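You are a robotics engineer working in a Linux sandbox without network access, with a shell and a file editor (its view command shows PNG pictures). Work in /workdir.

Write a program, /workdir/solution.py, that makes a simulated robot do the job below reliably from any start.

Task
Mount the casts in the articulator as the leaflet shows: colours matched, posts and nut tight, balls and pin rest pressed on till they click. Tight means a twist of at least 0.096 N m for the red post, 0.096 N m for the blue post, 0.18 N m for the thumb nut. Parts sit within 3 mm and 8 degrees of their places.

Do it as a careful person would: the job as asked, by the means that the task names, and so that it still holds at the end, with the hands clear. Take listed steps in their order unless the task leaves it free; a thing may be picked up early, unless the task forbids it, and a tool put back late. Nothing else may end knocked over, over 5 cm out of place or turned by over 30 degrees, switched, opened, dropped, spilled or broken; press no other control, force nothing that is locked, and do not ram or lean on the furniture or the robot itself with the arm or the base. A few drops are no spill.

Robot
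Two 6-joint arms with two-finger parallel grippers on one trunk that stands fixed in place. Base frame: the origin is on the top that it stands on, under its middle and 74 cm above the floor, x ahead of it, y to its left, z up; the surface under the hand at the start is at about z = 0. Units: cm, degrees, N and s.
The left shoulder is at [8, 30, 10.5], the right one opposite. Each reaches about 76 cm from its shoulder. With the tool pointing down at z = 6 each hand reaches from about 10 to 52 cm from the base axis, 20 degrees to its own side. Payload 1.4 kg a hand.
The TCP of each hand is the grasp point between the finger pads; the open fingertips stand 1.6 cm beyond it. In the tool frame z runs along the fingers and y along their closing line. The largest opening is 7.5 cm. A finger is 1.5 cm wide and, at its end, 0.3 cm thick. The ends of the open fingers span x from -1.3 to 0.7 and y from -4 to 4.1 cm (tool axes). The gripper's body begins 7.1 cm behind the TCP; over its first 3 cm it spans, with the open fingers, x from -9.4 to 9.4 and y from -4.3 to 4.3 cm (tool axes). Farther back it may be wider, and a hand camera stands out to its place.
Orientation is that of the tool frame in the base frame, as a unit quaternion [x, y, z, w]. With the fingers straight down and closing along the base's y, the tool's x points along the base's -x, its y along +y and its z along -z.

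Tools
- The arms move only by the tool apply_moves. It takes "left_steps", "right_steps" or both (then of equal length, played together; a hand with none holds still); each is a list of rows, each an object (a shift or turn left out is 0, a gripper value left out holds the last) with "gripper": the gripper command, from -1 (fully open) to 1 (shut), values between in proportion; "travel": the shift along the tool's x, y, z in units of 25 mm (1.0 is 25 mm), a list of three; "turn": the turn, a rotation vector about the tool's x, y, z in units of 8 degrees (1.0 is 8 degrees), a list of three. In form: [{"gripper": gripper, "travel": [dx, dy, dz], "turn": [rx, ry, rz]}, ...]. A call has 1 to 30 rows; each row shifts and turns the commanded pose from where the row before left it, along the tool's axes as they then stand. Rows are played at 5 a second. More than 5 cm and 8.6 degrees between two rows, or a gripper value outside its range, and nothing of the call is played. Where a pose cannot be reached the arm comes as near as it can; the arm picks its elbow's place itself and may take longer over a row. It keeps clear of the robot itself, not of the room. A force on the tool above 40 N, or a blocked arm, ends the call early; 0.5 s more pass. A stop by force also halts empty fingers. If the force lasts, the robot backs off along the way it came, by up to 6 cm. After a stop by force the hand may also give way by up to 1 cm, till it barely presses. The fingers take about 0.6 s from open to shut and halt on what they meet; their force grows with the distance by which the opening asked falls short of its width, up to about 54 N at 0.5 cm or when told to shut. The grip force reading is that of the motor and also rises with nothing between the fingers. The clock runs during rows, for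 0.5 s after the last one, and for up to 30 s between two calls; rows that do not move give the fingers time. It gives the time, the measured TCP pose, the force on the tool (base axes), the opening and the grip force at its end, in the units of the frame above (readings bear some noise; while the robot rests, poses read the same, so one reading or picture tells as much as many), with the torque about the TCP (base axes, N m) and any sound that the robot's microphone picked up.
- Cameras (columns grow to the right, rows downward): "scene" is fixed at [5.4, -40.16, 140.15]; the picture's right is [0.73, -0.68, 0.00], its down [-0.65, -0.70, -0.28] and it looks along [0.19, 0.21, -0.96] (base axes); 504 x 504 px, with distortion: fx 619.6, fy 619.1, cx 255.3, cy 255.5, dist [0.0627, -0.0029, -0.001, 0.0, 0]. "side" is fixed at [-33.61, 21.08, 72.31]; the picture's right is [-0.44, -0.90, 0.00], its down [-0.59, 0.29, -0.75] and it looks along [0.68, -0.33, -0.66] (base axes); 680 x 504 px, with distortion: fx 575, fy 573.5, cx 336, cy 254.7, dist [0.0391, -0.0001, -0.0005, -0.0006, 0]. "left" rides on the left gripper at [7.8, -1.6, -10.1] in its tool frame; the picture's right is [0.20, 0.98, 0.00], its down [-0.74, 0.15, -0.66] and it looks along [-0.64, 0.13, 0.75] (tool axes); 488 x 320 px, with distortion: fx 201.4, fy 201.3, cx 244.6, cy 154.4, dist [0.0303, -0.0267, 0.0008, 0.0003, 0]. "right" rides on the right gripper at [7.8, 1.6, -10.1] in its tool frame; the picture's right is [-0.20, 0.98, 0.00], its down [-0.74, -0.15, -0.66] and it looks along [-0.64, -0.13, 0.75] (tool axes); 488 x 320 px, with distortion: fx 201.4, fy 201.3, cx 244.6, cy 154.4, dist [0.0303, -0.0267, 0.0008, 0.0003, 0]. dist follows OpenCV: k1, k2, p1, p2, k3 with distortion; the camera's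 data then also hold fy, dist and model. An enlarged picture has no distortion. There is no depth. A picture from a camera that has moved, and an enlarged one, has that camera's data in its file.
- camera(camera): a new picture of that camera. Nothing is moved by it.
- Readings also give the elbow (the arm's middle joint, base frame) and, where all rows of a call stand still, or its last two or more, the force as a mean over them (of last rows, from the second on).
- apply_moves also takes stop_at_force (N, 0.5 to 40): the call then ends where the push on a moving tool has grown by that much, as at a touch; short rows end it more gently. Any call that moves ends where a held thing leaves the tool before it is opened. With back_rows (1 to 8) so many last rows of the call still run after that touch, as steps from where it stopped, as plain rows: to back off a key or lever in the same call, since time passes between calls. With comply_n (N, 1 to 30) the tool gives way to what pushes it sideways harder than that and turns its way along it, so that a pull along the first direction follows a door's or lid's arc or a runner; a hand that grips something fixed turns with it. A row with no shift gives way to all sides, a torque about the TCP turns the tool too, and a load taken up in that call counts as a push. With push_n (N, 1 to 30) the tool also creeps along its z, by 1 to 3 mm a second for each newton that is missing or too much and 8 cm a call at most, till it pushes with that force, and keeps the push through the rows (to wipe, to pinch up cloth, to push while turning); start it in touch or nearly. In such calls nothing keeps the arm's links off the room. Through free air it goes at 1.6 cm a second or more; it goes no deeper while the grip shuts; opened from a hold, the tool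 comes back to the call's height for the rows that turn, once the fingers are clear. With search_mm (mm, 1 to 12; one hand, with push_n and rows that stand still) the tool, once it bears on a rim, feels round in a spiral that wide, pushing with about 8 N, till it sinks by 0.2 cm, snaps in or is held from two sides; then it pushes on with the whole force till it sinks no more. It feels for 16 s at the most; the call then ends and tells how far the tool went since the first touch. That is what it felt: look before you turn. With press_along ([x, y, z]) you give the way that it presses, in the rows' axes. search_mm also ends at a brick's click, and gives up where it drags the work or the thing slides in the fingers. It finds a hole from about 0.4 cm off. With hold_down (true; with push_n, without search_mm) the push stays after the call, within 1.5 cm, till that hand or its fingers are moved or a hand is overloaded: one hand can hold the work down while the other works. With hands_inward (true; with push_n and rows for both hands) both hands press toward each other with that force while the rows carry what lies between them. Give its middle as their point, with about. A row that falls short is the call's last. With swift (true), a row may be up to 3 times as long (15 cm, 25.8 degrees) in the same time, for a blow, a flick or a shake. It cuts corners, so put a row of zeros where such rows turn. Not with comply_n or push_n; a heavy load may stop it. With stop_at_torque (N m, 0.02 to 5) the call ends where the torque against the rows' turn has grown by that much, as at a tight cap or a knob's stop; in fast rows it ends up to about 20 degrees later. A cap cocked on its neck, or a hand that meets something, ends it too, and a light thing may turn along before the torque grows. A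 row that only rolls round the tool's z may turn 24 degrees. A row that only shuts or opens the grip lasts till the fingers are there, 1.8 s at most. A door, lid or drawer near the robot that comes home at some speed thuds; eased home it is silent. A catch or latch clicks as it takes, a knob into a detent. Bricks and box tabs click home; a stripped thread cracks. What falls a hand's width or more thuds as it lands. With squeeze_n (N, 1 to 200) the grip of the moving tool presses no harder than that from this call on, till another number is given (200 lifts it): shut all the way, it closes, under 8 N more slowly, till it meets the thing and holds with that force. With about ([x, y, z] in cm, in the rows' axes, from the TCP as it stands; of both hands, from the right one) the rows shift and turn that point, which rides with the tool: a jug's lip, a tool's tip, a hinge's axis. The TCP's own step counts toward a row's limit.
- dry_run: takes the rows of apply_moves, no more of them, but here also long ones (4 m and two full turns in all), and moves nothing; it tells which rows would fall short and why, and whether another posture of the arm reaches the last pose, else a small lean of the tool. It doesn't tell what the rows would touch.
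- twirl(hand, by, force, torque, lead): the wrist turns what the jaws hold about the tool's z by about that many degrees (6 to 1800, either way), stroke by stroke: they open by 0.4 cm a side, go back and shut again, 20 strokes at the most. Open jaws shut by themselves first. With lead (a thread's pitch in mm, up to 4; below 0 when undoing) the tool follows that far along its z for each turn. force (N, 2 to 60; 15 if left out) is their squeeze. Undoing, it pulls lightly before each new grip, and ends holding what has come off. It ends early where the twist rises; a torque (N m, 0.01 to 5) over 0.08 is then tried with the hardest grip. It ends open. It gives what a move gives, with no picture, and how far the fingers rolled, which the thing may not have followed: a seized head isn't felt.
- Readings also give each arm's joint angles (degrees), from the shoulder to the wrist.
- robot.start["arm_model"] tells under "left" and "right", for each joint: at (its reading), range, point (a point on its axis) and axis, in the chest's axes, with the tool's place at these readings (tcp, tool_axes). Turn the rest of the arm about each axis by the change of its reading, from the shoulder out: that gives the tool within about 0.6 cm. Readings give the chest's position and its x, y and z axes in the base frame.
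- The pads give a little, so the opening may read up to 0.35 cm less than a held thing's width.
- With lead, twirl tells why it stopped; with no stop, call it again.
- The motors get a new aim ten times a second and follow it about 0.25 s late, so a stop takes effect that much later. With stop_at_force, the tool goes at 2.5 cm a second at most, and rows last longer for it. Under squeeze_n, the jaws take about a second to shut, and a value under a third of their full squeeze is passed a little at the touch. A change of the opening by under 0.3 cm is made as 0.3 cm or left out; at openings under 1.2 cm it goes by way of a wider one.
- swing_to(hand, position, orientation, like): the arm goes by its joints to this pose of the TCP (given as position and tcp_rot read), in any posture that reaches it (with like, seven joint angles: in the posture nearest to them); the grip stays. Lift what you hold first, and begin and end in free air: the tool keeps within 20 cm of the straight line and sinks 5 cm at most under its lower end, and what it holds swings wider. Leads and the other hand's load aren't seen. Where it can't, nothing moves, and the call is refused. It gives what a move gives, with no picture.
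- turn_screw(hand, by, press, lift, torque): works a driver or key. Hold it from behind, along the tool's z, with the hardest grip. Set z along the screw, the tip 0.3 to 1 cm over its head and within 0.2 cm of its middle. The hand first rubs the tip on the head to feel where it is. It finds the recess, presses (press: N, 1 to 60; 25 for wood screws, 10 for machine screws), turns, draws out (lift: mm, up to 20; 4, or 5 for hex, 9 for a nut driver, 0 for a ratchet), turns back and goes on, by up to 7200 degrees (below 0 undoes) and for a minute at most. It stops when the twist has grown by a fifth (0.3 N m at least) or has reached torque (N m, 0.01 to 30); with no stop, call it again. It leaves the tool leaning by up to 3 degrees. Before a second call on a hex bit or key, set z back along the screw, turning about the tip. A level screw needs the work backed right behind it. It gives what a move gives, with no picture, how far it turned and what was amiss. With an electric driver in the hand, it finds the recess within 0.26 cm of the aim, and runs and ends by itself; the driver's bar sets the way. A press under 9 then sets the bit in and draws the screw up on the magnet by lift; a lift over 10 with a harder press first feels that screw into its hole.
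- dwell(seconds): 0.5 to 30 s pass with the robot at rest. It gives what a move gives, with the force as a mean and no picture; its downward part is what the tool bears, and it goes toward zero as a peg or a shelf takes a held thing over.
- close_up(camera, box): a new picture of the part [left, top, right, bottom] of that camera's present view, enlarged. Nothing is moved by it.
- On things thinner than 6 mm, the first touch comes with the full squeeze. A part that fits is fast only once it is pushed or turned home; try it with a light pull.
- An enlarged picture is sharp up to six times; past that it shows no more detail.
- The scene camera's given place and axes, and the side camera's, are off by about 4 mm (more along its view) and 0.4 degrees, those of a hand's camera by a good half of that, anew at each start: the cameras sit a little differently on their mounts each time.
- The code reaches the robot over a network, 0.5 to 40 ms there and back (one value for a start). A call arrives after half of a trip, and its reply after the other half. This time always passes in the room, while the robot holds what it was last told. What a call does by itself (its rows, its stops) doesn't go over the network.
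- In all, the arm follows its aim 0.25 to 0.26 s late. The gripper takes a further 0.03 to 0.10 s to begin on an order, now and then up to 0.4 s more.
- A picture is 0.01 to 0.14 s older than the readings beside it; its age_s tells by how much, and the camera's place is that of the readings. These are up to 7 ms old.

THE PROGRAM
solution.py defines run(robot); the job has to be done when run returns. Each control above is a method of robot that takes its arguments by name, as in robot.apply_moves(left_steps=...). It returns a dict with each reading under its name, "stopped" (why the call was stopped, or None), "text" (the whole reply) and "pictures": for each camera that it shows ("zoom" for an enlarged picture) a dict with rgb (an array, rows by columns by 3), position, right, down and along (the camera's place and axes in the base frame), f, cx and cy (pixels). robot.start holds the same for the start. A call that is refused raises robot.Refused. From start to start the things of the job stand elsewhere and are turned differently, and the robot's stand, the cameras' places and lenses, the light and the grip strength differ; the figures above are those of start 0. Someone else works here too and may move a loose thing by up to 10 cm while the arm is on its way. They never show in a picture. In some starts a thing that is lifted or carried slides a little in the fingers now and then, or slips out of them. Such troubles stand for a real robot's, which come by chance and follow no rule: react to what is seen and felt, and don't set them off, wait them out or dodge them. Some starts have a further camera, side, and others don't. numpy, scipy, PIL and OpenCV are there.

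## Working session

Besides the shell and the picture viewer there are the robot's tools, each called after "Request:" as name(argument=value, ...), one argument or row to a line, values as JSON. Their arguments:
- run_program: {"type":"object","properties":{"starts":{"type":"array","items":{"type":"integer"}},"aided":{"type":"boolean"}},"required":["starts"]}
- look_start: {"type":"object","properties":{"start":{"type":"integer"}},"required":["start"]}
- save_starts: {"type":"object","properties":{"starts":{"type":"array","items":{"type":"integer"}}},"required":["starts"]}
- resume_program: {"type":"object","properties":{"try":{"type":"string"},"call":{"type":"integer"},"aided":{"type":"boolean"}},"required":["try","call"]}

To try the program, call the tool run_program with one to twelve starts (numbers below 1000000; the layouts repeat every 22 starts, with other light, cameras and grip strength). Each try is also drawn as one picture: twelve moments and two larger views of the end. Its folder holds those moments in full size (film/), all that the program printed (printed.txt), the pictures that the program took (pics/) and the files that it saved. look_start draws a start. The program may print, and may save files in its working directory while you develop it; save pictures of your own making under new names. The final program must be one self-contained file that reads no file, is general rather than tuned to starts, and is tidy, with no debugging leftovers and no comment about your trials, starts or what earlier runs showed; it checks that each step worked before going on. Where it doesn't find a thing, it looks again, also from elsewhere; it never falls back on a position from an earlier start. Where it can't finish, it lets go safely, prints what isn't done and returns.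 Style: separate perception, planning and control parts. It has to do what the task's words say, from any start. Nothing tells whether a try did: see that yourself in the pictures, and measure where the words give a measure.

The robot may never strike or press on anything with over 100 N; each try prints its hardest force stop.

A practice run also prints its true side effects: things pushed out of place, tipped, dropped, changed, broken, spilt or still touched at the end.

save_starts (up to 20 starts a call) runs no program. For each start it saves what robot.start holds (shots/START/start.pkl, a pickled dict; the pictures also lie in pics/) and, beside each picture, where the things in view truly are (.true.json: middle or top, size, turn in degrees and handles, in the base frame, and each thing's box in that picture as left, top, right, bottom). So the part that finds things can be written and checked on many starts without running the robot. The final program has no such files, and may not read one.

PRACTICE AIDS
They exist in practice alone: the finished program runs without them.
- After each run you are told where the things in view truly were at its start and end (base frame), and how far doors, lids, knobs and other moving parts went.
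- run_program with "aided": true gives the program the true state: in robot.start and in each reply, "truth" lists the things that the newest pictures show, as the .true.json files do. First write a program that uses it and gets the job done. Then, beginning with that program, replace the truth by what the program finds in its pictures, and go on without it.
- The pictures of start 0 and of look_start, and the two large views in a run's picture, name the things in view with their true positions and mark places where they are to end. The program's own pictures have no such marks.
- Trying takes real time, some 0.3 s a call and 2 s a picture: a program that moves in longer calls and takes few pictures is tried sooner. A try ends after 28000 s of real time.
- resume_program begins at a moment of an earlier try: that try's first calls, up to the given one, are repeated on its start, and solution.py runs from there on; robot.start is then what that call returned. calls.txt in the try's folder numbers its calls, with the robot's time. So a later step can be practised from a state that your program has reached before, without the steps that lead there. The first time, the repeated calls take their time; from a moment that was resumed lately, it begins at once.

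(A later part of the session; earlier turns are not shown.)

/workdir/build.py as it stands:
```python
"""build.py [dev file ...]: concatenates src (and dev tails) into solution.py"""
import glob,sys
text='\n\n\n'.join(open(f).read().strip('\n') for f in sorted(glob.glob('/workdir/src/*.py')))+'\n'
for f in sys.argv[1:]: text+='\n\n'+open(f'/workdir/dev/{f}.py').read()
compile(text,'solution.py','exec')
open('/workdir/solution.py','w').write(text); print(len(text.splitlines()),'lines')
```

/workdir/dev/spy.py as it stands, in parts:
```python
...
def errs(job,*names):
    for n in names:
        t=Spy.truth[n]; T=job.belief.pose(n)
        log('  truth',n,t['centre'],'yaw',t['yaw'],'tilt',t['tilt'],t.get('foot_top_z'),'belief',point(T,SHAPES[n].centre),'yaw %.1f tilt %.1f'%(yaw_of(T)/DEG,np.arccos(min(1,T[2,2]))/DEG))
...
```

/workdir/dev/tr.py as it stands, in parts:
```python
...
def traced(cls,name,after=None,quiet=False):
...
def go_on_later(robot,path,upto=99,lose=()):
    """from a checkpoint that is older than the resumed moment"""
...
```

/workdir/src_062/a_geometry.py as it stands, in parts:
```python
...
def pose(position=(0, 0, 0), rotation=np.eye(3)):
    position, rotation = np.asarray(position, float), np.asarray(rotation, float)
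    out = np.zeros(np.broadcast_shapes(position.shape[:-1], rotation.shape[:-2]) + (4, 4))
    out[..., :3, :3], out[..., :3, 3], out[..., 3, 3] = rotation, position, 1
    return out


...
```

```bash
cd /workdir && sed -n 1,470p src/h_skills.py
```

```text
# ======================================================================================
# Control: taking, placing, screwing and pressing
# ======================================================================================

PITCH, HARDEST = 0.1, 200
WRIST_FRICTION = 0.08
CASTS, STACK_PUSH = ("lower cast", "wax bite", "upper cast"), 14.0
LOOKOUTS = 16
TIP = (0, 0, 1.55)
PECKS = 10


class Hunt:
    """Where a part goes on, counted from where it seems to; each miss makes a spot less likely.

    A camera is least sure of the distance, so the doubt is widest along its line of sight.
    """
    SPOTS = level(grid_of([(-0.6, -0.6), (0.61, 0.61)], 0.03), 0)

    def __init__(self, sight):
        sight = unit(sight) * (1, 1, 0)
        along, across = self.SPOTS @ unit(sight), self.SPOTS @ np.cross(Z, unit(sight))
        self.odds = np.exp(-(((along + 0.025) / (0.13 + 0.14 * sight @ sight)) ** 2 + (across / 0.12) ** 2) / 2)

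    def near(self, spots, width=0.09):
        return np.exp(-(norm(self.SPOTS - spots) / width) ** 2 / 2)

    def best(self):
        return self.SPOTS[(self.near(self.SPOTS[:, None]) @ self.odds).argmax()]

    def missed(self, *spots):
        for spot in spots:
            self.odds *= 1 - 0.7 * self.near(spot)


class Bench:
    """The robot at its table, with the skills that the job is made of."""

    def __init__(self, robot):
        self.belief = Belief()
        for side in SIDES:
            chain = Chain(robot.start["arm_model"][side], np.array(robot.start["chest position"]))
            self.belief.add_hand(side, chain, robot.start)
        self.eyes = Eyes(robot, self.belief)
        self.finder = Finder(self.belief, self.eyes)
        self.planner = Planner(self.belief, self.finder)
        self.arms = {side: Arm(robot, side, self.belief, self.eyes, self.planner.guards[side]) for side in SIDES}
        self.calibrated, self.turned, self.leg, self.base_slid = set(), {}, None, False
        self.doubts = collections.Counter()

    def go(self, arm, joints, opening=None):
        if joints is None:
            raise Trouble(f"the {arm.side} arm does not reach there")
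        if opening and opening < arm.opening - 0.5:
            arm.fingers(opening)
        for name in self.planner.held(arm.side):
            self.belief.sag(name, 0.07)
        arm.travel(self.planner.route(arm.side, joints, max(arm.opening, opening or 0)), opening)
        for name in self.planner.held(arm.side):
            self.belief.sag(name, 0.07)
            self.loosen_in_hand(name, (0.02, 0.005, 0.02), (0.1, 0.5, 0.1))

    def go_over(self, arm, T, height, opening=None):
        self.go(arm, self.planner.over(arm.side, T, height, opening or arm.opening), opening)
        if T[2, 3] < 7:
            self.look_round(arm)

    def look_round(self, arm):
        """Before a hand goes down among loose things, make sure that none of them has been moved."""
        near = [n for n in self.belief.known(self.finder.loose()) if norm((self.belief.pose(n) - arm.pose)[:2, 3]) < 24]
        for camera in ("scene", arm.side):
            for name in self.finder.gone(camera, near):
                raise Unseen(name)

    def park(self, arm, posture):
        if norm(arm.hand.joints - posture) > 5 * DEG:
            self.go(arm, posture)

    def use(self, side):
        """Get one arm ready for work: the other one out of its way, and its own errors measured."""
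        arm = self.arms[side]
        other = SIDES[side == "left"]
        self.park(self.arms[other], self.planner.parked(other))
        self.planner.working = side
        if side not in self.calibrated and self.belief.known(["base"]):
            self.calibrate(arm)
        return arm

    def calibrate(self, arm):
        for roll in (0, 60, -60):
            joints = self.planner.viewpoint(arm.side, point(self.belief.pose("base"), SHAPES["base"].centre), roll)
            if joints is not None:
                self.go(arm, joints, FULL_OPENING)
                self.eyes.see_fingers(arm.side)
                if not self.eyes.look(arm.side, ["base"])["base"].good and not roll:
                    raise Unseen("base")
        self.calibrated.add(arm.side)

    def lookouts(self):
        """Move the arms from one posture to the next; yields the camera that each one gives a new view.

        While it isn't known where the leaflet stands, the hands keep above its height. In the end
        each arm leans far inward, which bares the table in front of its foot.
        """
        yield "scene"
        if self.planner.working:
            yield self.planner.working
        for swings in ((0, 0), (-30, -30), (40, -30), (-30, 40), (75, 0), (0, 75)):
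            for swing, side in sorted(zip(swings, SIDES)):
                home = PARKINGS[0] if self.belief.known(["leaflet"]) else RAISED
                postures = np.array([home, STRETCHED]) + np.eye(6)[0] * swing * DEG
                with contextlib.suppress(Trouble):
                    self.park(self.arms[side], [*postures[self.planner.keeps_in(side, postures)], home][0])
            yield "scene"
        for side, other in (SIDES, SIDES[::-1]):
            if self.belief.known(["leaflet"]) and self.planner.keeps_in(side, LEANING):
                with contextlib.suppress(Trouble):
                    self.park(self.arms[other], PARKINGS[0])
                    self.park(self.arms[side], LEANING)
                yield "scene"

    def look_down_on(self, spot, distance):
        """Bring the camera of the hand that gets there best over a spot, or near it; returns that camera."""
        inward = unit(level(TABLE_MIDDLE, 0).mean(0) - spot) * (1, 1, 0)
        sides = sorted(SIDES, key=lambda side: abs(norm(self.arms[side].chain.foot - spot) - 30))
        for aim, side in itertools.product(spot + np.outer((0, 0.5, 1), distance * inward), sides):
            if self.planner.viewpoint(side, aim, 0, distance) is not None:
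                opening = None if self.planner.held(side) else FULL_OPENING
                self.go(self.use(side), self.planner.viewpoint(side, aim, 0, distance), opening)
                return side
        raise Trouble("no hand gets a view there")

    def search(self, names):
        """Look from one place after the other till things are found; returns those that stay lost."""
        for camera in self.lookouts():
            names = self.finder.search(camera, names)
            if not names:
                return names
        for _ in range(LOOKOUTS):
            if set(names) - set(SCENERY[1:]):
                with contextlib.suppress(Trouble):
                    names = self.finder.search(self.look_down_on(self.finder.next_spot(), 18), names)
        return names

    def find(self, names):
        """Search for things anew, and ever less strictly, till all but scenery are found."""
        for name in names:
            self.finder.lose(name)
        while set(names := self.search(names)) - set(SCENERY):
            if not self.finder.relent():
                raise Trouble(f"not found: {', '.join(names)}")

    def loosen_in_hand(self, name, shift, turn):
        """Allow for a slide of a held part, given along the tool's axes."""
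        back = adjoint(inverse(self.belief.frames[name].pose))
        self.belief.loosen(name, back @ spread(shift, turn) @ back.T)

    def sight(self, camera, name):
        """Look at a part that is to be taken; where it does not plainly match, search around, in the end elsewhere."""
        fit, T = self.eyes.look(camera, [name])[name], self.belief.pose(name)
        if fit.match < SURE_MATCH and self.belief.frames[name].parent is None:
            self.doubts[name] += 1
            if self.doubts[name] % 4 == 3:
                self.finder.shun(name)
                raise Unseen(name)
            if name not in self.finder.search(camera, [name], T[:2, 3] + np.array([(-10, -10), (10, 10)])):
                gaps = [gap(self.belief.pose(name), T @ turn) for turn in alike(name, T)]
                if min(distance + 5 * angle for distance, angle in gaps) > 2:
                    raise Trouble(f"the {name} lies otherwise than was thought")
                return
            self.rest_on_table(name, T, T)
            fit = self.eyes.look(camera, [name])[name]
        if not fit.good:
            raise Unseen(name)
        if not self.finder.check_arrow(camera, name):
            raise Trouble(f"the {name} points elsewhere than was thought")

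    def reach_for(self, arm, name, grip, lift):
        """Bring the open fingers around a part, looking at it on the way."""
        def aim(height=0.0):
            return shifted(grip.on(self.belief.pose(name)), height * Z)

        over = self.corners(name)[:, 2].max() - carry(aim(), PAD)[:, 2].min()
        above = self.planner.eased(arm.side, aim(over + 2.5))
        aside = None if above is None else self.planner.aside(arm.side, above, grip.opening)
        if aside is not None:
            self.go(arm, aside, grip.opening)
            self.eyes.look(arm.side, [name])
        self.go_over(arm, aim(), over, grip.opening)
        self.sight(arm.side, name)
        arm.settle(aim(max(min(lift, over + 0.4), 0.6)), within=(0.3, 0.5), tries=3, pace=1.5)
        self.eyes.look(arm.side, [name])
        if "ball" in name and lies(self.belief.pose(name)):
            self.finder.check_dip(arm.side, name)
        arm.settle(aim(), within=(0.12, 0.1))
        self.eyes.look(arm.side, [name])
        arm.settle(aim(), within=(0.15, 0.12))

    def take(self, arm, step, grip):
        name = step.name
        lift = step.entry + 0.7 if self.belief.frames[name].parent == "base" else step.lift
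        self.reach_for(arm, name, grip, lift)
        swing = gap(grip.on(self.belief.pose(name)), self.belief.pose(name) @ grip.pose)[1] / DEG
        arm.fingers(0, squeeze_n=step.squeeze)
        if swing > 5:
            arm.call("dwell", seconds=0.5)
        if abs(arm.opening - grip.width) > 0.65:
            raise Trouble(f"the fingers missed the {name}")
        del self.doubts[name]
        self.belief.hang(name, arm.side)
        self.loosen_in_hand(name, (0.04, 0.15, 0.03), (1.5, 0.7, 3.0))
        if swing > 5:
            self.belief.put(name, arm.side, inverse(grip.pose), spread(0.1, swing / 3))
        arm.glide(shifted(arm.pose, lift * Z))
        self.belief.sag(name, 0.07)
        self.eyes.look(arm.side, [name])
        if arm.opening < grip.width - 0.7:
            raise Trouble(f"the {name} slid out of the fingers")
        if name in IN_BOARD:
            self.rise(arm, 2.5)

    def tool_for(self, name, T):
        """Where the hand has to be for the part that it holds to be at T."""
        return T @ inverse(self.belief.frames[name].pose)

    def watch(self, arm, name, onto, wide=False):
        """Look at a held part and at what it goes onto."""
        foot = self.belief.pose(name)[:3, 3]
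        around = foot + level(circle(10.0 if wide else 3.0), -min(foot[2], 5.0 if wide else 1.5))
        return self.eyes.look(arm.side, [name, *onto], np.vstack([self.corners(name), around]))

    def watch_base(self, arm, step):
        """Take a wide look at a held part over its seat, and make sure that the articulator is still there."""
        fits = self.watch(arm, step.name, step.onto, wide=True)
        in_view = [fits[name] for name in self.finder.family("base") if name in fits and fits[name].length > 5]
        if in_view and not any(fit.good for fit in in_view):
            raise Unseen("base")

    def corners(self, name):
        return carry(self.belief.pose(name), SHAPES[name].corners)

    def hold_at(self, arm, name, T, within=0.06, tries=3):
        arm.settle(self.tool_for(name, T), self.belief.frames[name].pose[:3, 3], (within, 0.15), tries)

    def line_up(self, arm, name, onto, goal, height):
        """Hold a part that high over its goal, till the cameras agree."""
        for attempt in range(4):
            self.hold_at(arm, name, shifted(goal(), height * Z))
            self.watch(arm, name, onto)
            if attempt == 0:
                self.eyes.look("scene", [name, *onto], np.vstack([self.corners(name), self.corners("base")]))
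            miss = step_of(inverse(goal()) @ self.belief.pose(name))
            if norm(miss[:2]) < 0.08 and norm(miss[3:]) < 1.2 * DEG:
                return

    def height(self, name, goal):
        return self.belief.pose(name)[2, 3] - goal()[2, 3]

    def look_for_height(self, arm, step, goal):
        """How high a held part is over its goal, after a move that may have shifted it in the fingers."""
        self.loosen_in_hand(step.name, 0.02, 0.5)
        self.watch(arm, step.name, step.onto)
        return self.height(step.name, goal)

    def sink(self, arm, step, goal, aside):
        """Lower a part under a light push till it stops."""
        name, stalls = step.name, 0
        height = self.height(name, goal)
        while height > step.rest + 0.1:
            inside = height < step.entry - 0.3
            here = (self.belief.pose(name)[:3, 3] - goal()[:3, 3]) * (1, 1, 0)
            stride = (0.5 if stalls else 1.5) if inside else max(height - step.entry, 0) + 0.5
            target = (here / 2 if inside else aside) + max(height - stride, step.rest - 0.3) * Z
            arm.glide(self.tool_for(name, shifted(goal(), target)), 0.3, learn=False)
            before, height = height, self.look_for_height(arm, step, goal)
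            stalls = stalls + 1 if height > before - 0.1 else 0
            held_up = height > target[2] + 0.3 and abs(height - step.entry) < 0.2
            if held_up or stalls > (2 if inside and height > step.rest + step.leeway else 0):
                break

    def push_on(self, arm, step, goal, aside):
        """Push a part that has stopped on a bevel, a little harder each time; returns whether it is on."""
        name = step.name
        stall = height = self.height(name, goal)
        T, foot = self.tool_for(name, shifted(goal(), aside + (stall - 0.1) * Z)), self.belief.frames[name].pose[:3, 3]
        for force in range(3, step.push + 1, 3):
            if step.rest + 0.25 < height < step.bevel:
                with contextlib.suppress(Halted):
                    arm.bear_down(T, foot, force)
                height = self.look_for_height(arm, step, goal)
        if height != stall:
            arm.relax()
            height = self.look_for_height(arm, step, goal)
        sunk = height < max(step.rest + step.leeway, min(stall, step.entry + 0.2) - 0.35)
        return sunk or step.pressed and arm.clicked

    def lower(self, arm, step, goal):
        """Line a held part up over its goal and lower it; where it lands on a rim, try around that spot."""
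        name = step.name
        self.go_over(arm, self.tool_for(name, goal()), step.entry)
        self.watch_base(arm, step)
        arm.glide(self.tool_for(name, shifted(goal(), (step.entry + 0.7) * Z)))
        self.watch_base(arm, step)
        hunt = Hunt((self.belief.pose(name) - self.belief.pose(f"{arm.side} camera"))[:3, 3])
        for _ in range(PECKS):
            aside = hunt.best()
            self.line_up(arm, name, step.onto, lambda: shifted(goal(), aside), step.entry + 0.3)
            self.sink(arm, step, goal, aside)
            if self.push_on(arm, step, goal, aside):
                return
            hunt.missed(aside, (self.belief.pose(name)[:3, 3] - goal()[:3, 3]) * (1, 1, 0))
            arm.glide(shifted(arm.pose, (step.entry + 0.4 - self.height(name, goal)) * Z), learn=False)
        raise Trouble(f"the {name} does not go on")

    def set_down(self, arm, name, T):
        """Stand or lay a held part on the table."""
        self.go_over(arm, self.tool_for(name, T), 0)
        self.watch(arm, name, ())
        self.hold_at(arm, name, shifted(T, 0.8 * Z), 0.2, 2)
        for depth in (0.1, 0.45, 0.8, 1.15):
            before = arm.pose[2, 3]
            arm.glide(self.tool_for(name, shifted(T, -depth * Z)), 0.3, learn=False)
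            if depth > 0.1 and arm.pose[2, 3] > before - 0.18:
                break
        landed = shifted(self.belief.pose(name), -self.height(name, lambda: T) * Z)
        upward = np.r_[landed[2, :3], 0, 0, 0]
        self.belief.absorb([(name, None, landed, np.outer(upward, upward) / 0.1 ** 2, np.zeros(6))])

    def let_go(self, arm, name, grip, parent, T):
        """Open the fingers, so that the part comes to rest at the height and the lean of the pose T."""
        belief = self.belief
        arm.fingers(grip.opening)
        belief.hang(name, parent)
        fall = max(belief.pose(name)[2, 3] - T[2, 3], 0)
        belief.frames[name].pose = shifted(belief.frames[name].pose, -fall * Z)
        belief.loosen(name, spread((0.1, 0.1, 0.06 + fall / 2), (1.5, 1.5, 2.0 * (name not in ROUND_PARTS))))
        self.rise_off(arm, name)

    def rise_off(self, arm, name):
        self.rise(arm, self.corners(name)[:, 2].max() - carry(arm.pose, PAD)[:, 2].min() + 1.0)

    def rise(self, arm, height):
        joints = self.planner.eased(arm.side, shifted(arm.pose, height * Z))
        with contextlib.suppress(Halted):
            arm.glide(shifted(arm.pose, height * Z) if joints is None else arm.hand.true_pose(joints))

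    def seat(self, step):
        """Where a part belongs: on what it goes onto, as that truly stands."""
        base, under = self.belief.pose("base"), step.onto[0]
        foot = np.add(step.seat, step.entry * Z)
        astray = point(self.belief.pose(under) @ inverse(SEATS[under]), foot) - point(base, foot)
        if under in ROUND_PARTS:
            astray = point(self.belief.pose(under), (0, 0, foot[2] - SEATS[under][2, 3])) - point(base, foot)
        return shifted(base @ SEATS[step.name], astray * (1, 1, 0))

    def rest_on_table(self, name, T, like):
        """Believe a part to be about at T, with the height and the lean of the pose like."""
        T = pose((*T[:2, 3], like[2, 3]), rot(yaw_of(T @ inverse(like)) * Z) @ like[:3, :3])
        self.belief.put(name, None, T, spread(0.01, 0.1))
        self.belief.stir(name, 0.3, 3)

    def leave(self, name, leg):
        """Put a held part down on the table."""
        arm = self.use(leg.side)
        self.set_down(arm, name, leg.goal)
        self.let_go(arm, name, leg.grip, None, leg.goal)
        self.rest_on_table(name, self.belief.pose(name), leg.goal)
        self.eyes.look(arm.side, [name])

    def slide_base(self, leg):
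        arm = self.use(leg.side)
        self.reach_for(arm, "base", leg.grip, 1.5)
        arm.fingers(0, squeeze_n=40)
        self.belief.hang("base", arm.side)
        self.base_slid = True
        try:
            arm.settle(self.tool_for("base", shifted(leg.goal, 0.1 * Z)), within=(0.4, 0.4), tries=2, pace=0.5)
        finally:
            self.let_go(arm, "base", leg.grip, None, leg.goal)
            self.rest_on_table("base", self.belief.pose("base"), leg.goal)
            self.eyes.look(arm.side, ["base"])

    def inspect(self, name):
        """Take a near look at a loose part."""
        self.sight(self.look_down_on(point(self.belief.pose(name), SHAPES[name].centre), 10), name)

    def drag(self, name):
        """Bear on the top of a part that no grip reaches, and draw it along the table."""
        plan = self.planner.somehow(lambda: self.planner.drag(name))
        if plan is None:
            return
        side, tool, way = plan
        arm, planned = self.use(side), point(self.belief.pose(name), SHAPES[name].solids[0].centre)

        def aim(height):
            return shifted(tool, point(self.belief.pose(name), SHAPES[name].solids[0].centre) - planned + height * Z)

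        self.go_over(arm, aim(0), 0, 0.1)
        self.sight(side, name)
        for height in (0.6, 0.3):
            arm.settle(aim(height), TIP, (0.1, 0.15), 3)
            self.eyes.look(side, [name])
        T = self.belief.pose(name)
        arm.trace(shifted(aim(-0.1), np.outer(np.linspace(-0.3, 1, 20).clip(0), way)), push=3.0)
        self.rise(arm, 2.5)
        self.rest_on_table(name, shifted(T, way), T)
        self.sight(side, name)

    def fetch(self, step):
        """Get a part into a grip in which it can go to its seat."""
        for _ in range(4):
            leg = self.planner.next_leg(step, self.seat(step))
            if leg is None:
                self.inspect(step.name)
                if step.name in ROUND_PARTS:
                    self.drag(step.name)
                raise Trouble(f"no hand can bring the {step.name} to its place")
            self.leg = leg
            self.take(self.use(leg.side), step, leg.grip)
            if leg.last:
                return
            self.leave(step.name, leg)
        raise Trouble(f"no good grip on the {step.name}")

    def place(self, step):
        """Put the held part on its seat."""
        name, arm = step.name, self.use(self.leg.side)
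        for one in self.arms.values():
            one.clicked = False
        turn = flat_pose(0, 0, yaw_of(inverse(self.seat(step)) @ self.leg.goal))
        if name not in ROUND_PARTS:
            turn = min(alike(name, np.eye(4)), key=lambda one: gap(one, turn)[1])
        self.lower(arm, step, lambda: self.seat(step) @ turn)
        self.let_go(arm, name, self.leg.grip, "base", shifted(self.seat(step), step.rest * Z))

    def astray(self, step):
        """How far a part is off its seat: sideways, in height and by its turn."""
        T = inverse(self.seat(step)) @ self.belief.pose(step.name)
        turns = [flat_pose(0, 0, yaw_of(T))] if step.name in ROUND_PARTS else alike(step.name, T)
        return norm(T[:2, 3]), T[2, 3], min(gap(T, turn)[1] for turn in turns)

    def sits_right(self, step):
        aside, height, turn = self.astray(step)
        on_base = self.belief.frames[step.name].parent == "base"
        return on_base and aside < 0.4 and height < step.rest + 0.4 and turn < 8 * DEG

    def views_of(self, arm, name):
        """Yields cameras that see a thing, the hand's from one side after the other."""
        yield arm.side
        yield "scene"
        for roll in (0, 60, -60):
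            joints = self.planner.viewpoint(arm.side, point(self.belief.pose(name), SHAPES[name].centre), roll)
            if joints is not None:
                self.go(arm, joints)
                yield arm.side

    def check_seated(self, step, least_match):
        """Make sure that a part is on its seat. Each view counts by the length of outline that it shows."""
        name, arm, fits = step.name, self.use(self.leg.side), []
        for camera in self.views_of(arm, name):
            fits.append(self.eyes.look(camera, [name, *step.onto], self.corners(name))[name])
            match = sum(fit.match * fit.length for fit in fits) / (sum(fit.length for fit in fits) + 1)
            if match > least_match + 0.12:
                break
        if match < least_match:
            raise Unseen(name)
        if not self.sits_right(step):
            raise Trouble(f"the {name} does not sit right")
        self.bed_in(step, step.rest)
```

```bash
cd /workdir && cat src/g_arm.py src/i_job.py; cat dev/spy.py | head -80
```

```text
# ======================================================================================
# Control: moving one arm
# ======================================================================================

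FRICTION = np.array([0.15, 0.33, 0.33, 0.33, 0.22, 0.18]) * DEG
STIFFNESS = np.array([80, 80, 80, 10, 10, 10]) * 100.0


class Trouble(Exception):
    """A step that did not work out."""


class Halted(Trouble):
    """An arm is at the end of its reach, or the robot kept it from coming nearer to its own body."""


class Touched(Trouble):
    """An arm met something on its way."""


class Unseen(Trouble):
    """A thing is not where it was believed to be."""

    def __init__(self, name):
        super().__init__(f"the {name} is not where it was")
        self.name = name


def rows_between(A, B, shift=4.8, turn=8.4 * DEG):
    """Rows of apply_moves that take the commanded pose from A to B."""
    distance, angle = gap(A, B)
    way = between(A, B, np.linspace(0, 1, int(max(distance / shift, angle / turn)) + 2))
    return [{"travel": (s[:3] / 2.5).tolist(), "turn": (s[3:] / (8 * DEG)).tolist()}
            for s in step_of(inverse(way[:-1]) @ way[1:])]


class Arm:
    """Moves one hand to true poses, in spite of the errors of its readings and of friction."""

    def __init__(self, robot, side, belief, eyes, guard):
        self.robot, self.side, self.belief, self.eyes, self.guard = robot, side, belief, eyes, guard
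        self.hand = belief.hands[side]
        self.chain, self.reading = self.hand.chain, robot.start
        self.aim, self.droop = reading_pose(robot.start, side), np.zeros(6)
        self.aim_known = self.leaning = self.clicked = False

    @property
    def pose(self):
        return self.hand.pose

    @property
    def opening(self):
        return self.reading[f"{self.side}_grip_width"]

    @property
    def force(self):
        return np.array(self.reading.get(f"{self.side}_mean force", self.reading[f"{self.side}_contact_force"]))

    @property
    def twist(self):
        """The torque about the upright that works against a clockwise turn, with the joints' friction in it."""
        return self.reading[f"{self.side}_wrist_torque"][2]

    def call(self, control, **arguments):
        try:
            self.reading = getattr(self.robot, control)(**arguments)
        except self.robot.Refused as refusal:
            self.lose_aim()
            raise Trouble(f"the robot refused a move: {refusal}") from refusal
        for side in SIDES:
            self.belief.follow(side, self.reading)
            self.eyes.openings[side] = self.reading[f"{side}_grip_width"]
        self.clicked |= bool(re.search("snap|click", self.reading.get("heard") or ""))
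        if self.reading["stopped"] or "out of reach" in self.reading["text"]:
            self.lose_aim()
        if "left the tool" in (self.reading["stopped"] or ""):
            raise Trouble(f"a part slipped out of the {self.side} hand")
        leant, self.leaning = self.leaning, " leant on " in self.reading["text"]
        if self.leaning and not leant:
            raise Touched(f"the {self.side} arm touched something")
        short = re.search(r"short by ([\d.]+) cm and ([\d.]+) deg", self.reading["text"])
        if short and "would meet" in self.reading["text"]:
            self.guard.note_halt(self.hand.joints, self.opening)
            raise Halted(f"the {self.side} arm came too near to the robot")
        if short and (float(short[1]) > 1 or float(short[2]) > 4):
            raise Trouble(f"the {self.side} arm fell {short[0]}rees")
        return self.reading

    def lose_aim(self):
        """After a stop or a control that moves by itself, the commanded pose is only roughly known."""
        self.aim, self.aim_known = self.chain.forward(self.hand.joints + self.droop), False

    def regain_aim(self):
        """Each relative move takes the commanded pose a little astray; where it has gone far, set it anew."""
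        if not self.aim_known or np.abs(self.droop).max() > 0.5 * DEG:
            self.swing(self.hand.joints)

    def swing(self, joints):
        """Command a posture that is very near outright."""
        self.aim, self.droop = self.chain.forward(self.chain.within(joints)), np.zeros(6)
        with contextlib.suppress(Trouble):
            self.call("swing_to", hand=self.side, position=self.aim[:3, 3].tolist(),
                      orientation=Rotation.from_matrix(self.aim[:3, :3]).as_quat().tolist(),
                      like=self.reading[f"{self.side}_joint angles"])
            self.aim_known = not self.reading["stopped"]

    def command(self, postures, gripper=None):
        """Command these postures one after the other."""
        aims = [self.aim, *self.chain.forward(self.chain.within(np.array(postures)))]
        rows = [(row, b) for a, b in zip(aims, aims[1:]) for row in rows_between(a, b)]
        for first in range(0, len(rows), 30):
            steps = [row if gripper is None else dict(row, gripper=gripper) for row, _ in rows[first:first + 30]]
            self.aim = aims[-1]
            if self.call("apply_moves", **{f"{self.side}_steps": steps})["stopped"]:
                raise Touched(f"the {self.side} arm was {self.reading['stopped']}")

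    def _postures(self, way):
        """The postures for true poses that lead on from here in small steps."""
        postures, slack = self.hand.joints_for(way)
        if slack.min() < -5 * DEG or np.abs(np.diff(postures, axis=0, prepend=[self.hand.joints])).max() > 25 * DEG:
            raise Halted(f"the {self.side} arm does not reach there")
        return postures

    def _lead(self, goal):
        """The readings at which the joints are truly at goal, and how far the command must lead them."""
        way = goal - self.hand.joints - self.hand.play
        goal = goal - np.clip(self.hand.play - 5 * way, -self.hand.PLAY, self.hand.PLAY)
        return goal, self.droop + np.clip(2.3 * (goal - self.hand.joints), -FRICTION, FRICTION)

    def travel(self, route, opening=None):
        """Follow a route of postures through free air."""
        self.regain_aim()
        way = np.vstack([route[:1]] + [joint_way(a, b, 0.5)[1:] for a, b in zip(route, route[1:])])
        poses = self.chain.forward(way)
        steps = step_of(inverse(poses[:-1]) @ poses[1:])
        effort = np.r_[0, np.cumsum(np.maximum(norm(steps[:, :3]) / 4.2, norm(steps[:, 3:]) / (7.6 * DEG)) + 1e-6)]
        paces = np.convolve(np.ones(int(effort[-1]) + 1), (0.3, 0.4, 0.3))
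        marks = np.cumsum(paces) * effort[-1] / paces.sum()
        postures = np.array([np.interp(marks, effort, column) for column in way.T]).T
        lead = self.droop + np.clip(np.diff(postures, axis=0, prepend=way[:1]), -FRICTION, FRICTION)
        try:
            self.command(postures + lead, None if opening is None else gripper_value(opening))
        except Touched:
            self.back_out(way)
            raise
        if (np.abs(self.hand.joints - way[-1]) > FRICTION + 0.3 * DEG).any():
            self.swing(way[-1])

    def back_out(self, way):
        """Go back a little along a way on which the arm has met something, and shun that posture from now on."""
        met = self.hand.joints
        here = norm((way - met) * JOINT_WEIGHTS).argmin()
        self.command(way[max(here - 15, 0):here + 1:3][::-1] + self.droop)
        if norm((self.hand.joints - met) * JOINT_WEIGHTS) > 4:
            self.guard.touches.append(met)

    def glide(self, T, pace=1.0, learn=True):
        """Move straight to the true pose T, by pace cm a row at most."""
        distance, angle = gap(self.pose, T)
        count = int(max(distance / pace, angle / (4 * DEG))) + 1
        way = self._postures(between(self.pose, T, np.arange(1, count + 1) / count))
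        goal, lead = self._lead(way[-1])
        self.command(way + (goal - way[-1]) + lead)
        if learn:
            self.droop += 0.45 * np.clip(goal - self.hand.joints, -0.6 * DEG, 0.6 * DEG)
            self.droop = self.droop.clip(-1.5 * DEG, 1.5 * DEG)

    def relax(self):
        """Stop pushing."""
        self.glide(self.pose, learn=False)

    def _give(self, joints, at, force):
        """How far the command must lie beyond postures for a point of the tool to push down with a force."""
        return -force * self.chain.rates(joints + self.hand.joint_errors(joints), at)[..., 2, :] / STIFFNESS

    def trace(self, way, push=0.0):
        """Follow true poses that lie a row apart, pushing down with a force."""
        postures = self._postures(way)
        lead = self.droop + np.clip(2 * np.diff(postures, axis=0), -FRICTION, FRICTION)
        self.command(postures[1:] + lead + self._give(postures[1:], (0, 0, 0), push))

    def bear_down(self, T, at, force):
        """Aim at the true pose T, and so far beyond it that a point of the tool pushes down with that force."""
        joints = self.hand.joints_for(T)[0]
        self.command([joints + self.droop + self._give(joints, at, force)] * 2)

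    def settle(self, T, at=(0, 0, 0), within=(0.06, 0.15), tries=5, pace=1.0):
        """Glide till a point of the tool is where T puts it, within a level and an upright tolerance."""
        droop = self.droop.copy()
        for attempt in range(tries):
            miss = point(T, at) - point(self.pose, at)
            if norm(miss[:2]) < within[0] and abs(miss[2]) < within[1] and gap(self.pose, T)[1] < 0.8 * DEG:
                return
            if attempt > 1 and norm(miss) > 0.7:
                self.droop = droop
                self.guard.touches.append(self.hand.joints)
                raise Touched(f"something holds the {self.side} hand back")
            self.glide(T, pace)

    def fingers(self, opening, **options):
        return self.call("apply_moves", **{f"{self.side}_steps": [{"gripper": gripper_value(opening)}]}, **options)


def gripper_value(opening):
    return float(np.clip(1 - 2 * opening / FULL_OPENING, -1, 1))


# ======================================================================================
# The job
# ======================================================================================

ATTEMPTS = 10


class Job:
    """Goes through the leaflet's steps, and gets over what goes wrong in each."""

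    def __init__(self, robot):
        self.bench = Bench(robot)
        self.belief, self.placed, self.done = self.bench.belief, set(), []

    def survey(self):
        bench = self.bench
        lost = bench.finder.search("scene", [name for name in SHAPES if name not in IN_BOARD])
        for arm in bench.arms.values():
            bench.park(arm, PARKINGS[0])
        with contextlib.suppress(Trouble):
            bench.find(lost)

    def get_ready(self):
        """Measure the errors of both arms, and slide the base a little if a stud is too near an arm's foot."""
        bench = self.bench
        for side in sorted(set(SIDES) - bench.calibrated, reverse=True):
            bench.use(side)
        begun = self.placed or bench.base_slid or self.belief.root(STEPS[0].name)
        leg = None if begun else bench.planner.room_for_posts()
        if leg:
            bench.slide_base(leg)

    def keep_track(self):
        """Find again whatever has been moved or lost."""
        loose = self.bench.finder.loose()
        known = self.belief.known(loose)
        lost = self.bench.finder.gone("scene", known) + [n for n in loose if n not in known and n not in SCENERY]
        if lost:
            self.bench.find(lost)

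    def mount(self, step):
        """Bring a part onto its seat. One that may have got there by itself has to show more plainly."""
        bench, by_hand = self.bench, not self.bench.sits_right(step)
        if by_hand:
            if self.belief.root(step.name) is None:
                bench.fetch(step)
            bench.place(step)
        T = inverse(self.belief.pose("base")) @ self.belief.pose(step.name)
        bench.finder.haunts[step.name, "base"] = T, spread((0.2, 0.2, 0.3), 3)
        bench.check_seated(step, 0.33 if by_hand else 0.42)
        self.placed.add(step.name)

    def attempt(self, step):
        bench = self.bench
        self.keep_track()
        self.get_ready()
        if step.name not in self.placed:
            self.mount(step)
        if step.turns:
            (Screwing if step.onto[0] == "base" else StackScrewing)(bench, step).run()
        if step.pressed:
            bench.click_on(step)

    def recover(self, step, trouble):
        """Get the hand clear, find out where the part is, and put it down if it needs a new grip.

        A push fit that has gone on is let go, as lifting it would lift the articulator too.
        """
        bench, name = self.bench, step.name
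        held = self.belief.root(name)
        arm = bench.arms[held or bench.planner.working or "left"]
        arm.call("dwell", seconds=0.5)
        aside, height, _ = bench.astray(step)
        gone_on = step.pressed and aside < 0.3 and height < step.rest + step.leeway
        if held and not gone_on and arm.opening > bench.leg.grip.width - 0.7:
            bench.rise(arm, max(step.entry + 1 - height, 1) if aside < 1.5 else 1)
        else:
            arm.fingers(min(max(arm.opening, 1) + 1.3, FULL_OPENING))
            bench.rise(arm, 3)
            if held:
                self.track_dropped(step, aside < 0.6)
        if isinstance(trouble, Unseen):
            self.relocate(trouble.name)
        if self.belief.root(name) and not (isinstance(trouble, Unseen) and bench.leg.last):
            self.put_away(name)

    def put_away(self, name, fall=0.0):
        bench = self.bench
        legs = bench.planner.put_away(bench.leg.side, name, bench.leg.grip, fall)
        if legs:
            bench.leave(name, legs[0])

    def track_dropped(self, step, over_seat):
        """A part that slipped out right over its seat may have gone on by itself, or likewise back into the board."""
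        bench, name = self.bench, step.name
        from_board = inverse(self.belief.pose("board") @ IN_BOARD.get(name, pose())) @ self.belief.pose(name)
        if over_seat:
            self.belief.put(name, "base", pose(np.add(step.seat, step.rest * Z)), spread((0.2, 0.2, 0.3), 3))
        elif name in IN_BOARD and norm(from_board[:2, 3]) < 1:
            bench.finder.put_on(name, "board")
        else:
            bench.finder.lose(name)

    def relocate(self, name):
        """Search for a thing; one that stood in the board may have been moved with that."""
        self.placed.discard(name)
        if self.belief.frames[name].parent == "board":
            self.bench.find(["board"])
        self.bench.find([name])

    def do(self, step):
        trouble = None
        for attempt in range(ATTEMPTS):
            self.bench.planner.restless = 0.7 * max(attempt - 1, 0)
            try:
                if trouble:
                    self.recover(step, trouble)
                self.attempt(step)
                self.done.append(step.name)
                return
            except Trouble as new:
                trouble = new
        self.give_up(step)
        raise trouble

    def give_up(self, step):
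        """Leave the part on the table if it is still in the hand."""
        with contextlib.suppress(Trouble):
            self.recover(step, Trouble())
        for fall in (0.0, 0.6, 1.2):
            with contextlib.suppress(Trouble):
                if self.belief.root(step.name):
                    self.put_away(step.name, fall)

    def withdraw(self):
        for arm in self.bench.arms.values():
            with contextlib.suppress(Trouble):
                self.bench.park(arm, PARKINGS[0])


def run(robot):
    job = Job(robot)
    try:
        job.survey()
        for step in STEPS:
            job.do(step)
    except Trouble as trouble:
        print(f"Stopped: {trouble}. Not done: {', '.join(step.name for step in STEPS if step.name not in job.done)}.")
    job.withdraw()
# ---- dev harness
import pickle, time, os, json, sys, types
np.set_printoptions(precision=2,suppress=True,linewidth=200)
LONG={'base':'articulator base','beam':'cross beam','green plate':'green mounting plate','orange plate':'orange mounting plate','red ball':'red hinge ball','blue ball':'blue hinge ball','board':'parts board','putty tub':'putty base tub'}
SHORT={v:k for k,v in LONG.items()}
U6=np.r_[1,1,1,DEG,DEG,DEG]
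class Spy:
    n=0; t=0; truth={}; pics=0
    def __init__(s,robot): s.__dict__['r']=robot; s.__dict__['start']=robot.start; s.__dict__['Refused']=robot.Refused; Spy.note(robot.start)
    def proxy(s,start): s.__dict__['start']=start; return s
    @staticmethod
    def note(r):
        Spy.t=r.get('time_s',Spy.t)
        for t in r.get('truth') or []: Spy.truth[SHORT.get(t['name'],t['name'])]=t
    def __getattr__(s,name):
        def f(**k):
            Spy.n+=1; r=getattr(s.r,name)(**k); Spy.note(r)
            extra={a:b for a,b in r.items() if not(a.startswith(('left_','right_','chest')) or a in('text','pictures','time_s','truth') or 'joints allow' in a or b is None)}
            if extra and name not in('camera','close_up'): log('    >',name,extra)
            return r
        return f
def log(*a):
    with open('log.txt','a') as f: print(f'[{Spy.n} {Spy.t:.0f}s]',*a,file=f)
def truth_pose(n,t=None):
    t=t or Spy.truth[n]; R=rot(t['yaw']*DEG*Z)
    if t['tilt']>45: R=R@rot(90*DEG*Y)
    return pose(np.array(t['centre'])-R@SHAPES[n].centre,R)
def overlay(pic,items,others=(),up=2):
    im=cv2.resize(pic.rgb[:,:,::-1].astype(np.uint8),None,fx=up,fy=up,interpolation=cv2.INTER_CUBIC)
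    for k,(s,T) in enumerate(items):
        o=visible_outline(pic,s,T,items[:k]+items[k+1:]+list(others))
        for p,r in zip(o.pixels,o.rim): cv2.circle(im,tuple(np.round(((p+.5)*up-.5)*16).astype(int)),9,(0,255,0) if r else (0,255,255),-1,cv2.LINE_AA,4)
    return im
_study=Eyes.study
def study(self,picture,camera,names):
    _reg(); os.makedirs('looks',exist_ok=True); b=self.belief; fr=camera+' camera'
    state=pickle.dumps((b,self.openings,self.viewpoints)); before={n:b.relative(n,fr)[0] for n in b.frames if n in SHAPES}
    t=time.process_time(); fits=_study(self,picture,camera,names); t=time.process_time()-t
    log(f'    look {camera[0]}',' | '.join(f"{n} m{f.match:.2f} l{f.length:.0f} d{norm(point(f.pose,SHAPES[n].centre)-point(before[n],SHAPES[n].centre)):.2f}" for n,f in fits.items() if n in names or n=='base'))
    back=inverse(b.pose(fr))
    cv2.imwrite(f'looks/{Spy.n:04d}.png',picture.rgb[:,:,::-1].astype(np.uint8))
    pickle.dump(dict(state=state,camera=camera,names=names,fits=fits,focal=picture.focal,centre=picture.centre,read=picture.read_pose,truth=dict(Spy.truth),hands=self.arms_in(camera),after={n:back@b.pose(n) for n in before}),open(f'looks/{Spy.n:04d}.pkl','wb'))
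    return fits
Eyes.study=study
def _reg():
    m=types.ModuleType('sol'); m.__dict__.update(globals()); sys.modules['sol']=m
    for v in list(globals().values()):
        if isinstance(v,type) and v.__module__ in(__name__,'sol'): v.__module__='sol'
class Pk(pickle.Pickler):
    def persistent_id(s,o): return 'robot' if isinstance(o,Spy) else None
def checkpoint(job,tag):
    _reg()
    for l in job.bench.eyes.lenses.values(): l._gradients={}
    Pk(open(f'cp_{tag}.pkl','wb')).dump((job,Spy.n,Spy.truth)); log('CHECKPOINT',tag,'call',Spy.n)
def restore(robot,path):
    _reg()
    u=type('U',(pickle.Unpickler,),{'persistent_load':lambda s,p:robot})(open(path,'rb'))
    job,Spy.n,Spy.truth=u.load()
    job.bench.finder.__dict__.setdefault('haunts',{(n,'board'):(T,spread((0.1,0.1,0.05),(0.7,0.7,0))) for n,T in IN_BOARD.items()}); return job
def seed_from_truth(job,start):
    import glob
    for f in glob.glob(f'/workdir/shots/{start}/pics/*.true.json'):
        for t in json.load(open(f))['things']: Spy.truth.setdefault(SHORT.get(t['name'],t['name']),t)
    a,b=(np.array(Spy.truth[n]['centre']) for n in('red post','blue post'))
    Spy.truth.setdefault('board',dict(centre=[b[0],b[1],2.1],yaw=np.arctan2(*(b-a)[1::-1])/DEG,tilt=0))
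    for n,T in pickle.load(open('/workdir/dev/scenery.pkl','rb'))[start%22].items():
        if n in SCENERY and n not in Spy.truth: job.belief.put(n,None,T,spread(.1,.1))
    for n,t in Spy.truth.items():
        if n=='leaflet': job.belief.put(n,None,flat_pose(*t['centre'][:2],t['yaw']*DEG)@pose((0,-1.9,0))@stances(n)[0],spread(.1,.1))
        elif n in SHAPES:
            T=truth_pose(n); T[2,3]={'red post':.8,'blue post':.8,'incisal pin':1.2}.get(n,.9 if t['tilt']>45 else 0)
            A=adjoint(inverse(pose((0,0,0),T[:3,:3])))
            job.belief.put(n,None,T,A@spread((.2,.2,.01),(.1,.1,0 if n in ROUND_PARTS and t['tilt']<45 else 1.5))@A.T+(spread(0,(2,2,0)) if n=='incisal pin' else 0))
        else: job.planner.obstacles.append((flat_pose(*t['centre'][:2],t['yaw']*DEG,t['centre'][2]),np.array(t['size'])/2+1,0))
def fresh(robot,path,done):
    """a new Bench from the truth kept in a checkpoint; the first `done` steps are mounted"""
    restore(robot,path); J=Bench(robot.proxy(start_of(start_number()))); seed_from_truth(J,start_number())
    for s in STEPS[:done]: J.belief.put(s.name,'base',pose(s.seat),spread(.05,(.5,.5,.5*(s.name not in ROUND_PARTS))))
    for a in J.arms.values(): a.call('dwell',seconds=.5); a.lose_aim()
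    return J
```

```bash
cd /workdir && cat dev/tr.py dev/trf.py | head -120; python3 build.py spy tr trf x9 && tail -5 solution.py
```

```text
import traceback
DEPTH=[0]
def brief(v):
    if isinstance(v,(Arm,)): return v.side
    if isinstance(v,Step): return v.name
    if isinstance(v,Grip): return 'grip(tilt %.0f%s)'%(np.arccos(-v.pose[2,2].clip(-1,1))/DEG*np.sign(v.pose[2,0]+1e-9),' skew %.0f'%(v.skew/DEG) if v.skew else '')
    if isinstance(v,Leg): return f'leg({v.side} {brief(v.grip)} {v.goal[:3,3]} c{v.cost:.1f} {"last" if v.last else "relay"})'
    if isinstance(v,(float,np.floating)): return '%.2f'%v
    if isinstance(v,(list,tuple)): return '['+', '.join(map(brief,v))+']'
    if isinstance(v,(str,int,bool,Trouble)) or v is None: return str(v)
    return '.'
def traced(cls,name,after=None,quiet=False):
    f=getattr(cls,name)
    def g(self,*a,**k):
        if not quiet: log('|'*DEPTH[0]+name,*map(brief,a))
        DEPTH[0]+=1
        try: r=f(self,*a,**k)
        except Trouble as e:
            if not hasattr(e,'told'): e.told=1; log('|'*DEPTH[0]+'TROUBLE in',name,':',e,'@',[x.name for x in traceback.extract_tb(e.__traceback__) if x.name!='g'])
            raise
        finally: DEPTH[0]-=1
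        if after:
            try: after(self,r,*a,**k)
            except KeyError: pass
        return r
    setattr(cls,name,g)
def seat_err(J,name):
    t=Spy.truth[name]; B=truth_pose('base'); B[2,3]=0; s=[s for s in STEPS if s.name==name][0]
    c=point(inverse(B),t['centre']); T=J.belief.relative(name,'base')[0]
    log(f"   = {name}: true xy {c[:2]-s.seat[:2]-SHAPES[name].centre[:2]} z {t['foot_top_z']} yaw {wrap((t['yaw']-Spy.truth['base']['yaw'])*DEG)/DEG:.0f} tilt {t['tilt']} | belief {T[:3,3]-s.seat} yaw {yaw_of(T)/DEG:.1f} tilt {np.arccos(min(1,T[2,2]))/DEG:.1f}")
def _glide(arm,r,T,*a,**k):
    if k.get('learn')==False: log('   glide: miss',arm.pose[:3,3]-T[:3,3],'F',arm.force,*[(Spy.truth[n]['foot_top_z'][0],Spy.truth[n]['tilt']) for n in SHAPES if n in Spy.truth and arm.belief.root(n)==arm.side])
traced(Arm,'glide',_glide,True)
traced(Arm,'fingers',lambda arm,r,*a,**k:log('   fingers',arm.opening,r[arm.side+'_gripper_force'],k),True)
traced(Planner,'next_leg',lambda s,r,*a:log('   plan',brief(r),s.parking[0]/DEG),True); traced(Planner,'sweep',lambda s,r,*a:log('   sweep',brief(r)),True)
traced(Bench,'place',lambda J,r,step:step.name=='thumb nut' and log('PLACED nut'),True)
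traced(Bench,'calibrate',lambda J,r,arm:log('   cal',arm.hand.values[:3],arm.hand.values[3:11]/DEG,'mount',J.belief.frames[arm.side+' camera'].pose[:3,3]))
traced(Bench,'reach_for',lambda J,r,arm,name,grip,lift:errs(J,name),True)
traced(Bench,'take',lambda J,r,arm,step,grip:log('   in hand',step_of(J.belief.frames[step.name].pose@grip.pose)/U6))
traced(Bench,'line_up',lambda J,r,arm,name,onto,goal,h:seat_err(J,name),True)
traced(Bench,'lower',lambda J,r,arm,step,goal:seat_err(J,step.name))
traced(Bench,'set_down',lambda J,r,arm,name,T:errs(J,name)); traced(Bench,'leave',lambda J,r,name,leg:errs(J,name),True)
traced(Finder,'check_dip',lambda s,r,cam,n:log('   dip %.0f'%(np.arccos(s.belief.pose(n)[2,2])/DEG),Spy.truth.get(n,{}).get('tilt')),True)
traced(Bench,'push_on',lambda J,r,arm,step,g,aside:log('   sank to %.2f'%J.height(step.name,g),r,aside,*([Spy.truth[step.name]['foot_top_z'][0],Spy.truth[step.name]['tilt']] if step.name in Spy.truth else [])),True)
traced(Bench,'astray',lambda J,r,step:log('   astray %.2f %.2f %.1f'%(r[0],r[1],r[2]/DEG)),True)
def _tyaw(): return '%.0f'%(wrap((Spy.truth['upper cast']['yaw']-Spy.truth['base']['yaw'])*DEG)/DEG)
traced(Screwing,'stroke',lambda S,r,a,b,sq=200,push=0:log(f'   stroke {(b-a)/DEG:.0f} sq {sq} push {push} Tz {r:.3f} togo {S.to_go/TURN:.2f}',Spy.truth.get(S.name,{}).get('foot_top_z'),*([_tyaw()] if S.name=='thumb nut' else [])),True)
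traced(StackScrewing,'stack_yaw',lambda S,r:log('   stack yaw %.1f true'%(r/DEG),_tyaw()),True)
traced(StackScrewing,'inspect',lambda S,r:[log('   off centre',S.belief.pose('base')[:3,:3].T@r[0],'yaw %.1f'%(r[1]/DEG))]+[seat_err(S.bench,n) for n in ('upper arm','orange plate')],True)
traced(Bench,'press',lambda J,r,step:seat_err(J,step.name)); traced(Arm,'bear_down',lambda arm,r,T,at,f:log('   bear',f,point(arm.pose,at)-point(T,at),arm.force),True); traced(Screwing,'run',lambda S,r:seat_err(S.bench,S.name))
traced(Bench,'slide_base',lambda J,r,leg:errs(J,'base')); traced(Bench,'find'); traced(Bench,'sight',None,True); traced(Bench,'check_seated',None,True)
traced(Finder,'search',lambda s,r,camera,names,*_:log('   search',camera,len(names),'lost',r),True)
traced(Finder,'gone',lambda s,r,cam,names:r and log('   gone',cam,r),True); traced(Arm,'swing',lambda s,r,q:log('   swing',s.side,((s.hand.joints-q)/DEG).round(1)),True)
traced(Eyes,'see_fingers',lambda s,r,side:log('   fingers seen m%.2f'%r.match,s.belief.frames[side+' camera'].pose[:3,3]),True); traced(Bench,'inspect'); traced(Finder,'check_arrow',lambda s,r,cam,n:'plate' in n and log('   arrow',cam,n,r),True); traced(Guard,'note_halt',lambda s,r,*a:log('   halts',[h[1] for h in s.halts]),True)
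traced(Bench,'look_down_on',lambda J,r,spot,d:log('   look down on',spot,r),True); traced(Arm,'back_out'); traced(Job,'recover'); traced(Job,'attempt',None,True)
def look_at(J,tag):
    p=J.eyes.picture('scene',carry(J.belief.pose('base'),np.array([[-8,-9,0],[8,9,14],[8,-9,0],[-8,9,14.]])),1); cv2.imwrite(f'scene_{tag}.png',p.rgb[:,:,::-1].astype(np.uint8))
def _done(job,r,step):
    checkpoint(job,STEPS.index(step)+1); log('DONE',step.name,'cpu %.0f'%time.process_time(),time.strftime('%H:%M')); seat_err(job.bench,step.name)
traced(Job,'do',_done); traced(Job,'survey',lambda job,r:checkpoint(job,0))
def _sur(b,r,name,*a):
    if r>SURPRISING: log('     surprise',name,'%.0f'%r)
traced(Belief,'surprise',_sur,True)
_run=run
def run(robot):
    try: _run(Spy(robot)); log('END')
    except Exception: log('CRASH',traceback.format_exc()); raise
def go_on(robot,path,upto=99):
    job=restore(Spy(robot),path)
    try:
        for step in STEPS[len(job.done):upto]: job.do(step)
    except Trouble as e: log('STOPPED',e)
    except Exception: log('CRASH',traceback.format_exc()); raise
    job.withdraw(); log('END')
def go_on_later(robot,path,upto=99,lose=()):
    """from a checkpoint that is older than the resumed moment"""
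    job=restore(Spy(robot),path)
    for a in job.bench.arms.values(): a.call('dwell',seconds=.5); a.lose_aim()
    for n in lose: job.bench.finder.lose(n)
    try:
        for step in STEPS[len(job.done):upto]: job.do(step)
    except Trouble as e: log('STOPPED',e)
    except Exception: log('CRASH',traceback.format_exc()); raise
    job.withdraw(); log('END')
def _tpos(name):
    t=Spy.truth.get(name); return None if t is None else np.array(t['centre'][:2])
_search=Finder.search; _confirm=Finder.confirm; _efit=Eyes.fit; NOTE=[]
def efit(s,pic,cam,names):
    f=_efit(s,pic,cam,names); fr=sys._getframe(1)
    if fr.f_code.co_name=='confirm': NOTE.append('row %.2f m%.2f l%.0f'%(fr.f_locals['row'][0],f[names[0]].match,f[names[0]].length))
    return f
Eyes.fit=efit
_sus=View.suspects
def sus(s,probes,spots,yaws):
    r=_sus(s,probes,spots,yaws); fr=sys._getframe(1)
    if fr.f_code.co_name=='confirm': NOTE.append('best %.2f'%(r[0,0] if len(r) else 0)+(str(s.by_colour(probes,r[0])) if len(r) else ''))
    elif fr.f_code.co_name=='seek' and len(fr.f_back.f_locals['names'])<4:
        p=_tpos(fr.f_locals['name'])
        if p is not None:
            g=grid_of([p-1.5,p+1.5],.3); sc=max(s.score(probes,g,y).max() for y in yaws)
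            log('      at truth',fr.f_locals['name'],'shows %.2f score %.2f'%(s.shows(level(p[None],0)+probes.points).mean(),sc),'top',r[0] if len(r) else None)
    return r
View.suspects=sus
def confirm(s,camera,name,stance,row,table):
    NOTE.clear(); r=_confirm(s,camera,name,stance,row,table); p=_tpos(name); d=-1 if p is None else norm(row[1:3]-p)
    if r!=(d<3) and d>=0 or os.environ.get('ALL'): log('      confirm',camera,name,'%s off %.1f score %.2f'%('FALSE' if r else 'MISSED',d,row[0]),NOTE)
    return r
Finder.confirm=confirm
3634 lines
Finder.confirm=confirm


def run(robot):
    go_on_later(robot,'/workdir/runs/052_start254/cp_3.pkl',4,['blue ball'])
```

```bash
cd /workdir && cat > dev/x9.py <<'E'
traced(Planner,'drag',lambda s,r,name:log('   drag plan',None if r is None else (r[0],r[1][:3,3],r[1][:3,2],r[2])),True)
traced(Bench,'drag',lambda J,r,name:errs(J,name))
traced(Arm,'trace',lambda arm,r,way,push=0:log('   trace',push,arm.pose[:3,3]-way[-1][:3,3],arm.force),True)
def run(robot):
    go_on_later(robot,'/workdir/runs/052_start254/cp_3.pkl',4,['blue ball'])
E
python3 build.py spy tr trf x9
```

```text
3637 lines
```

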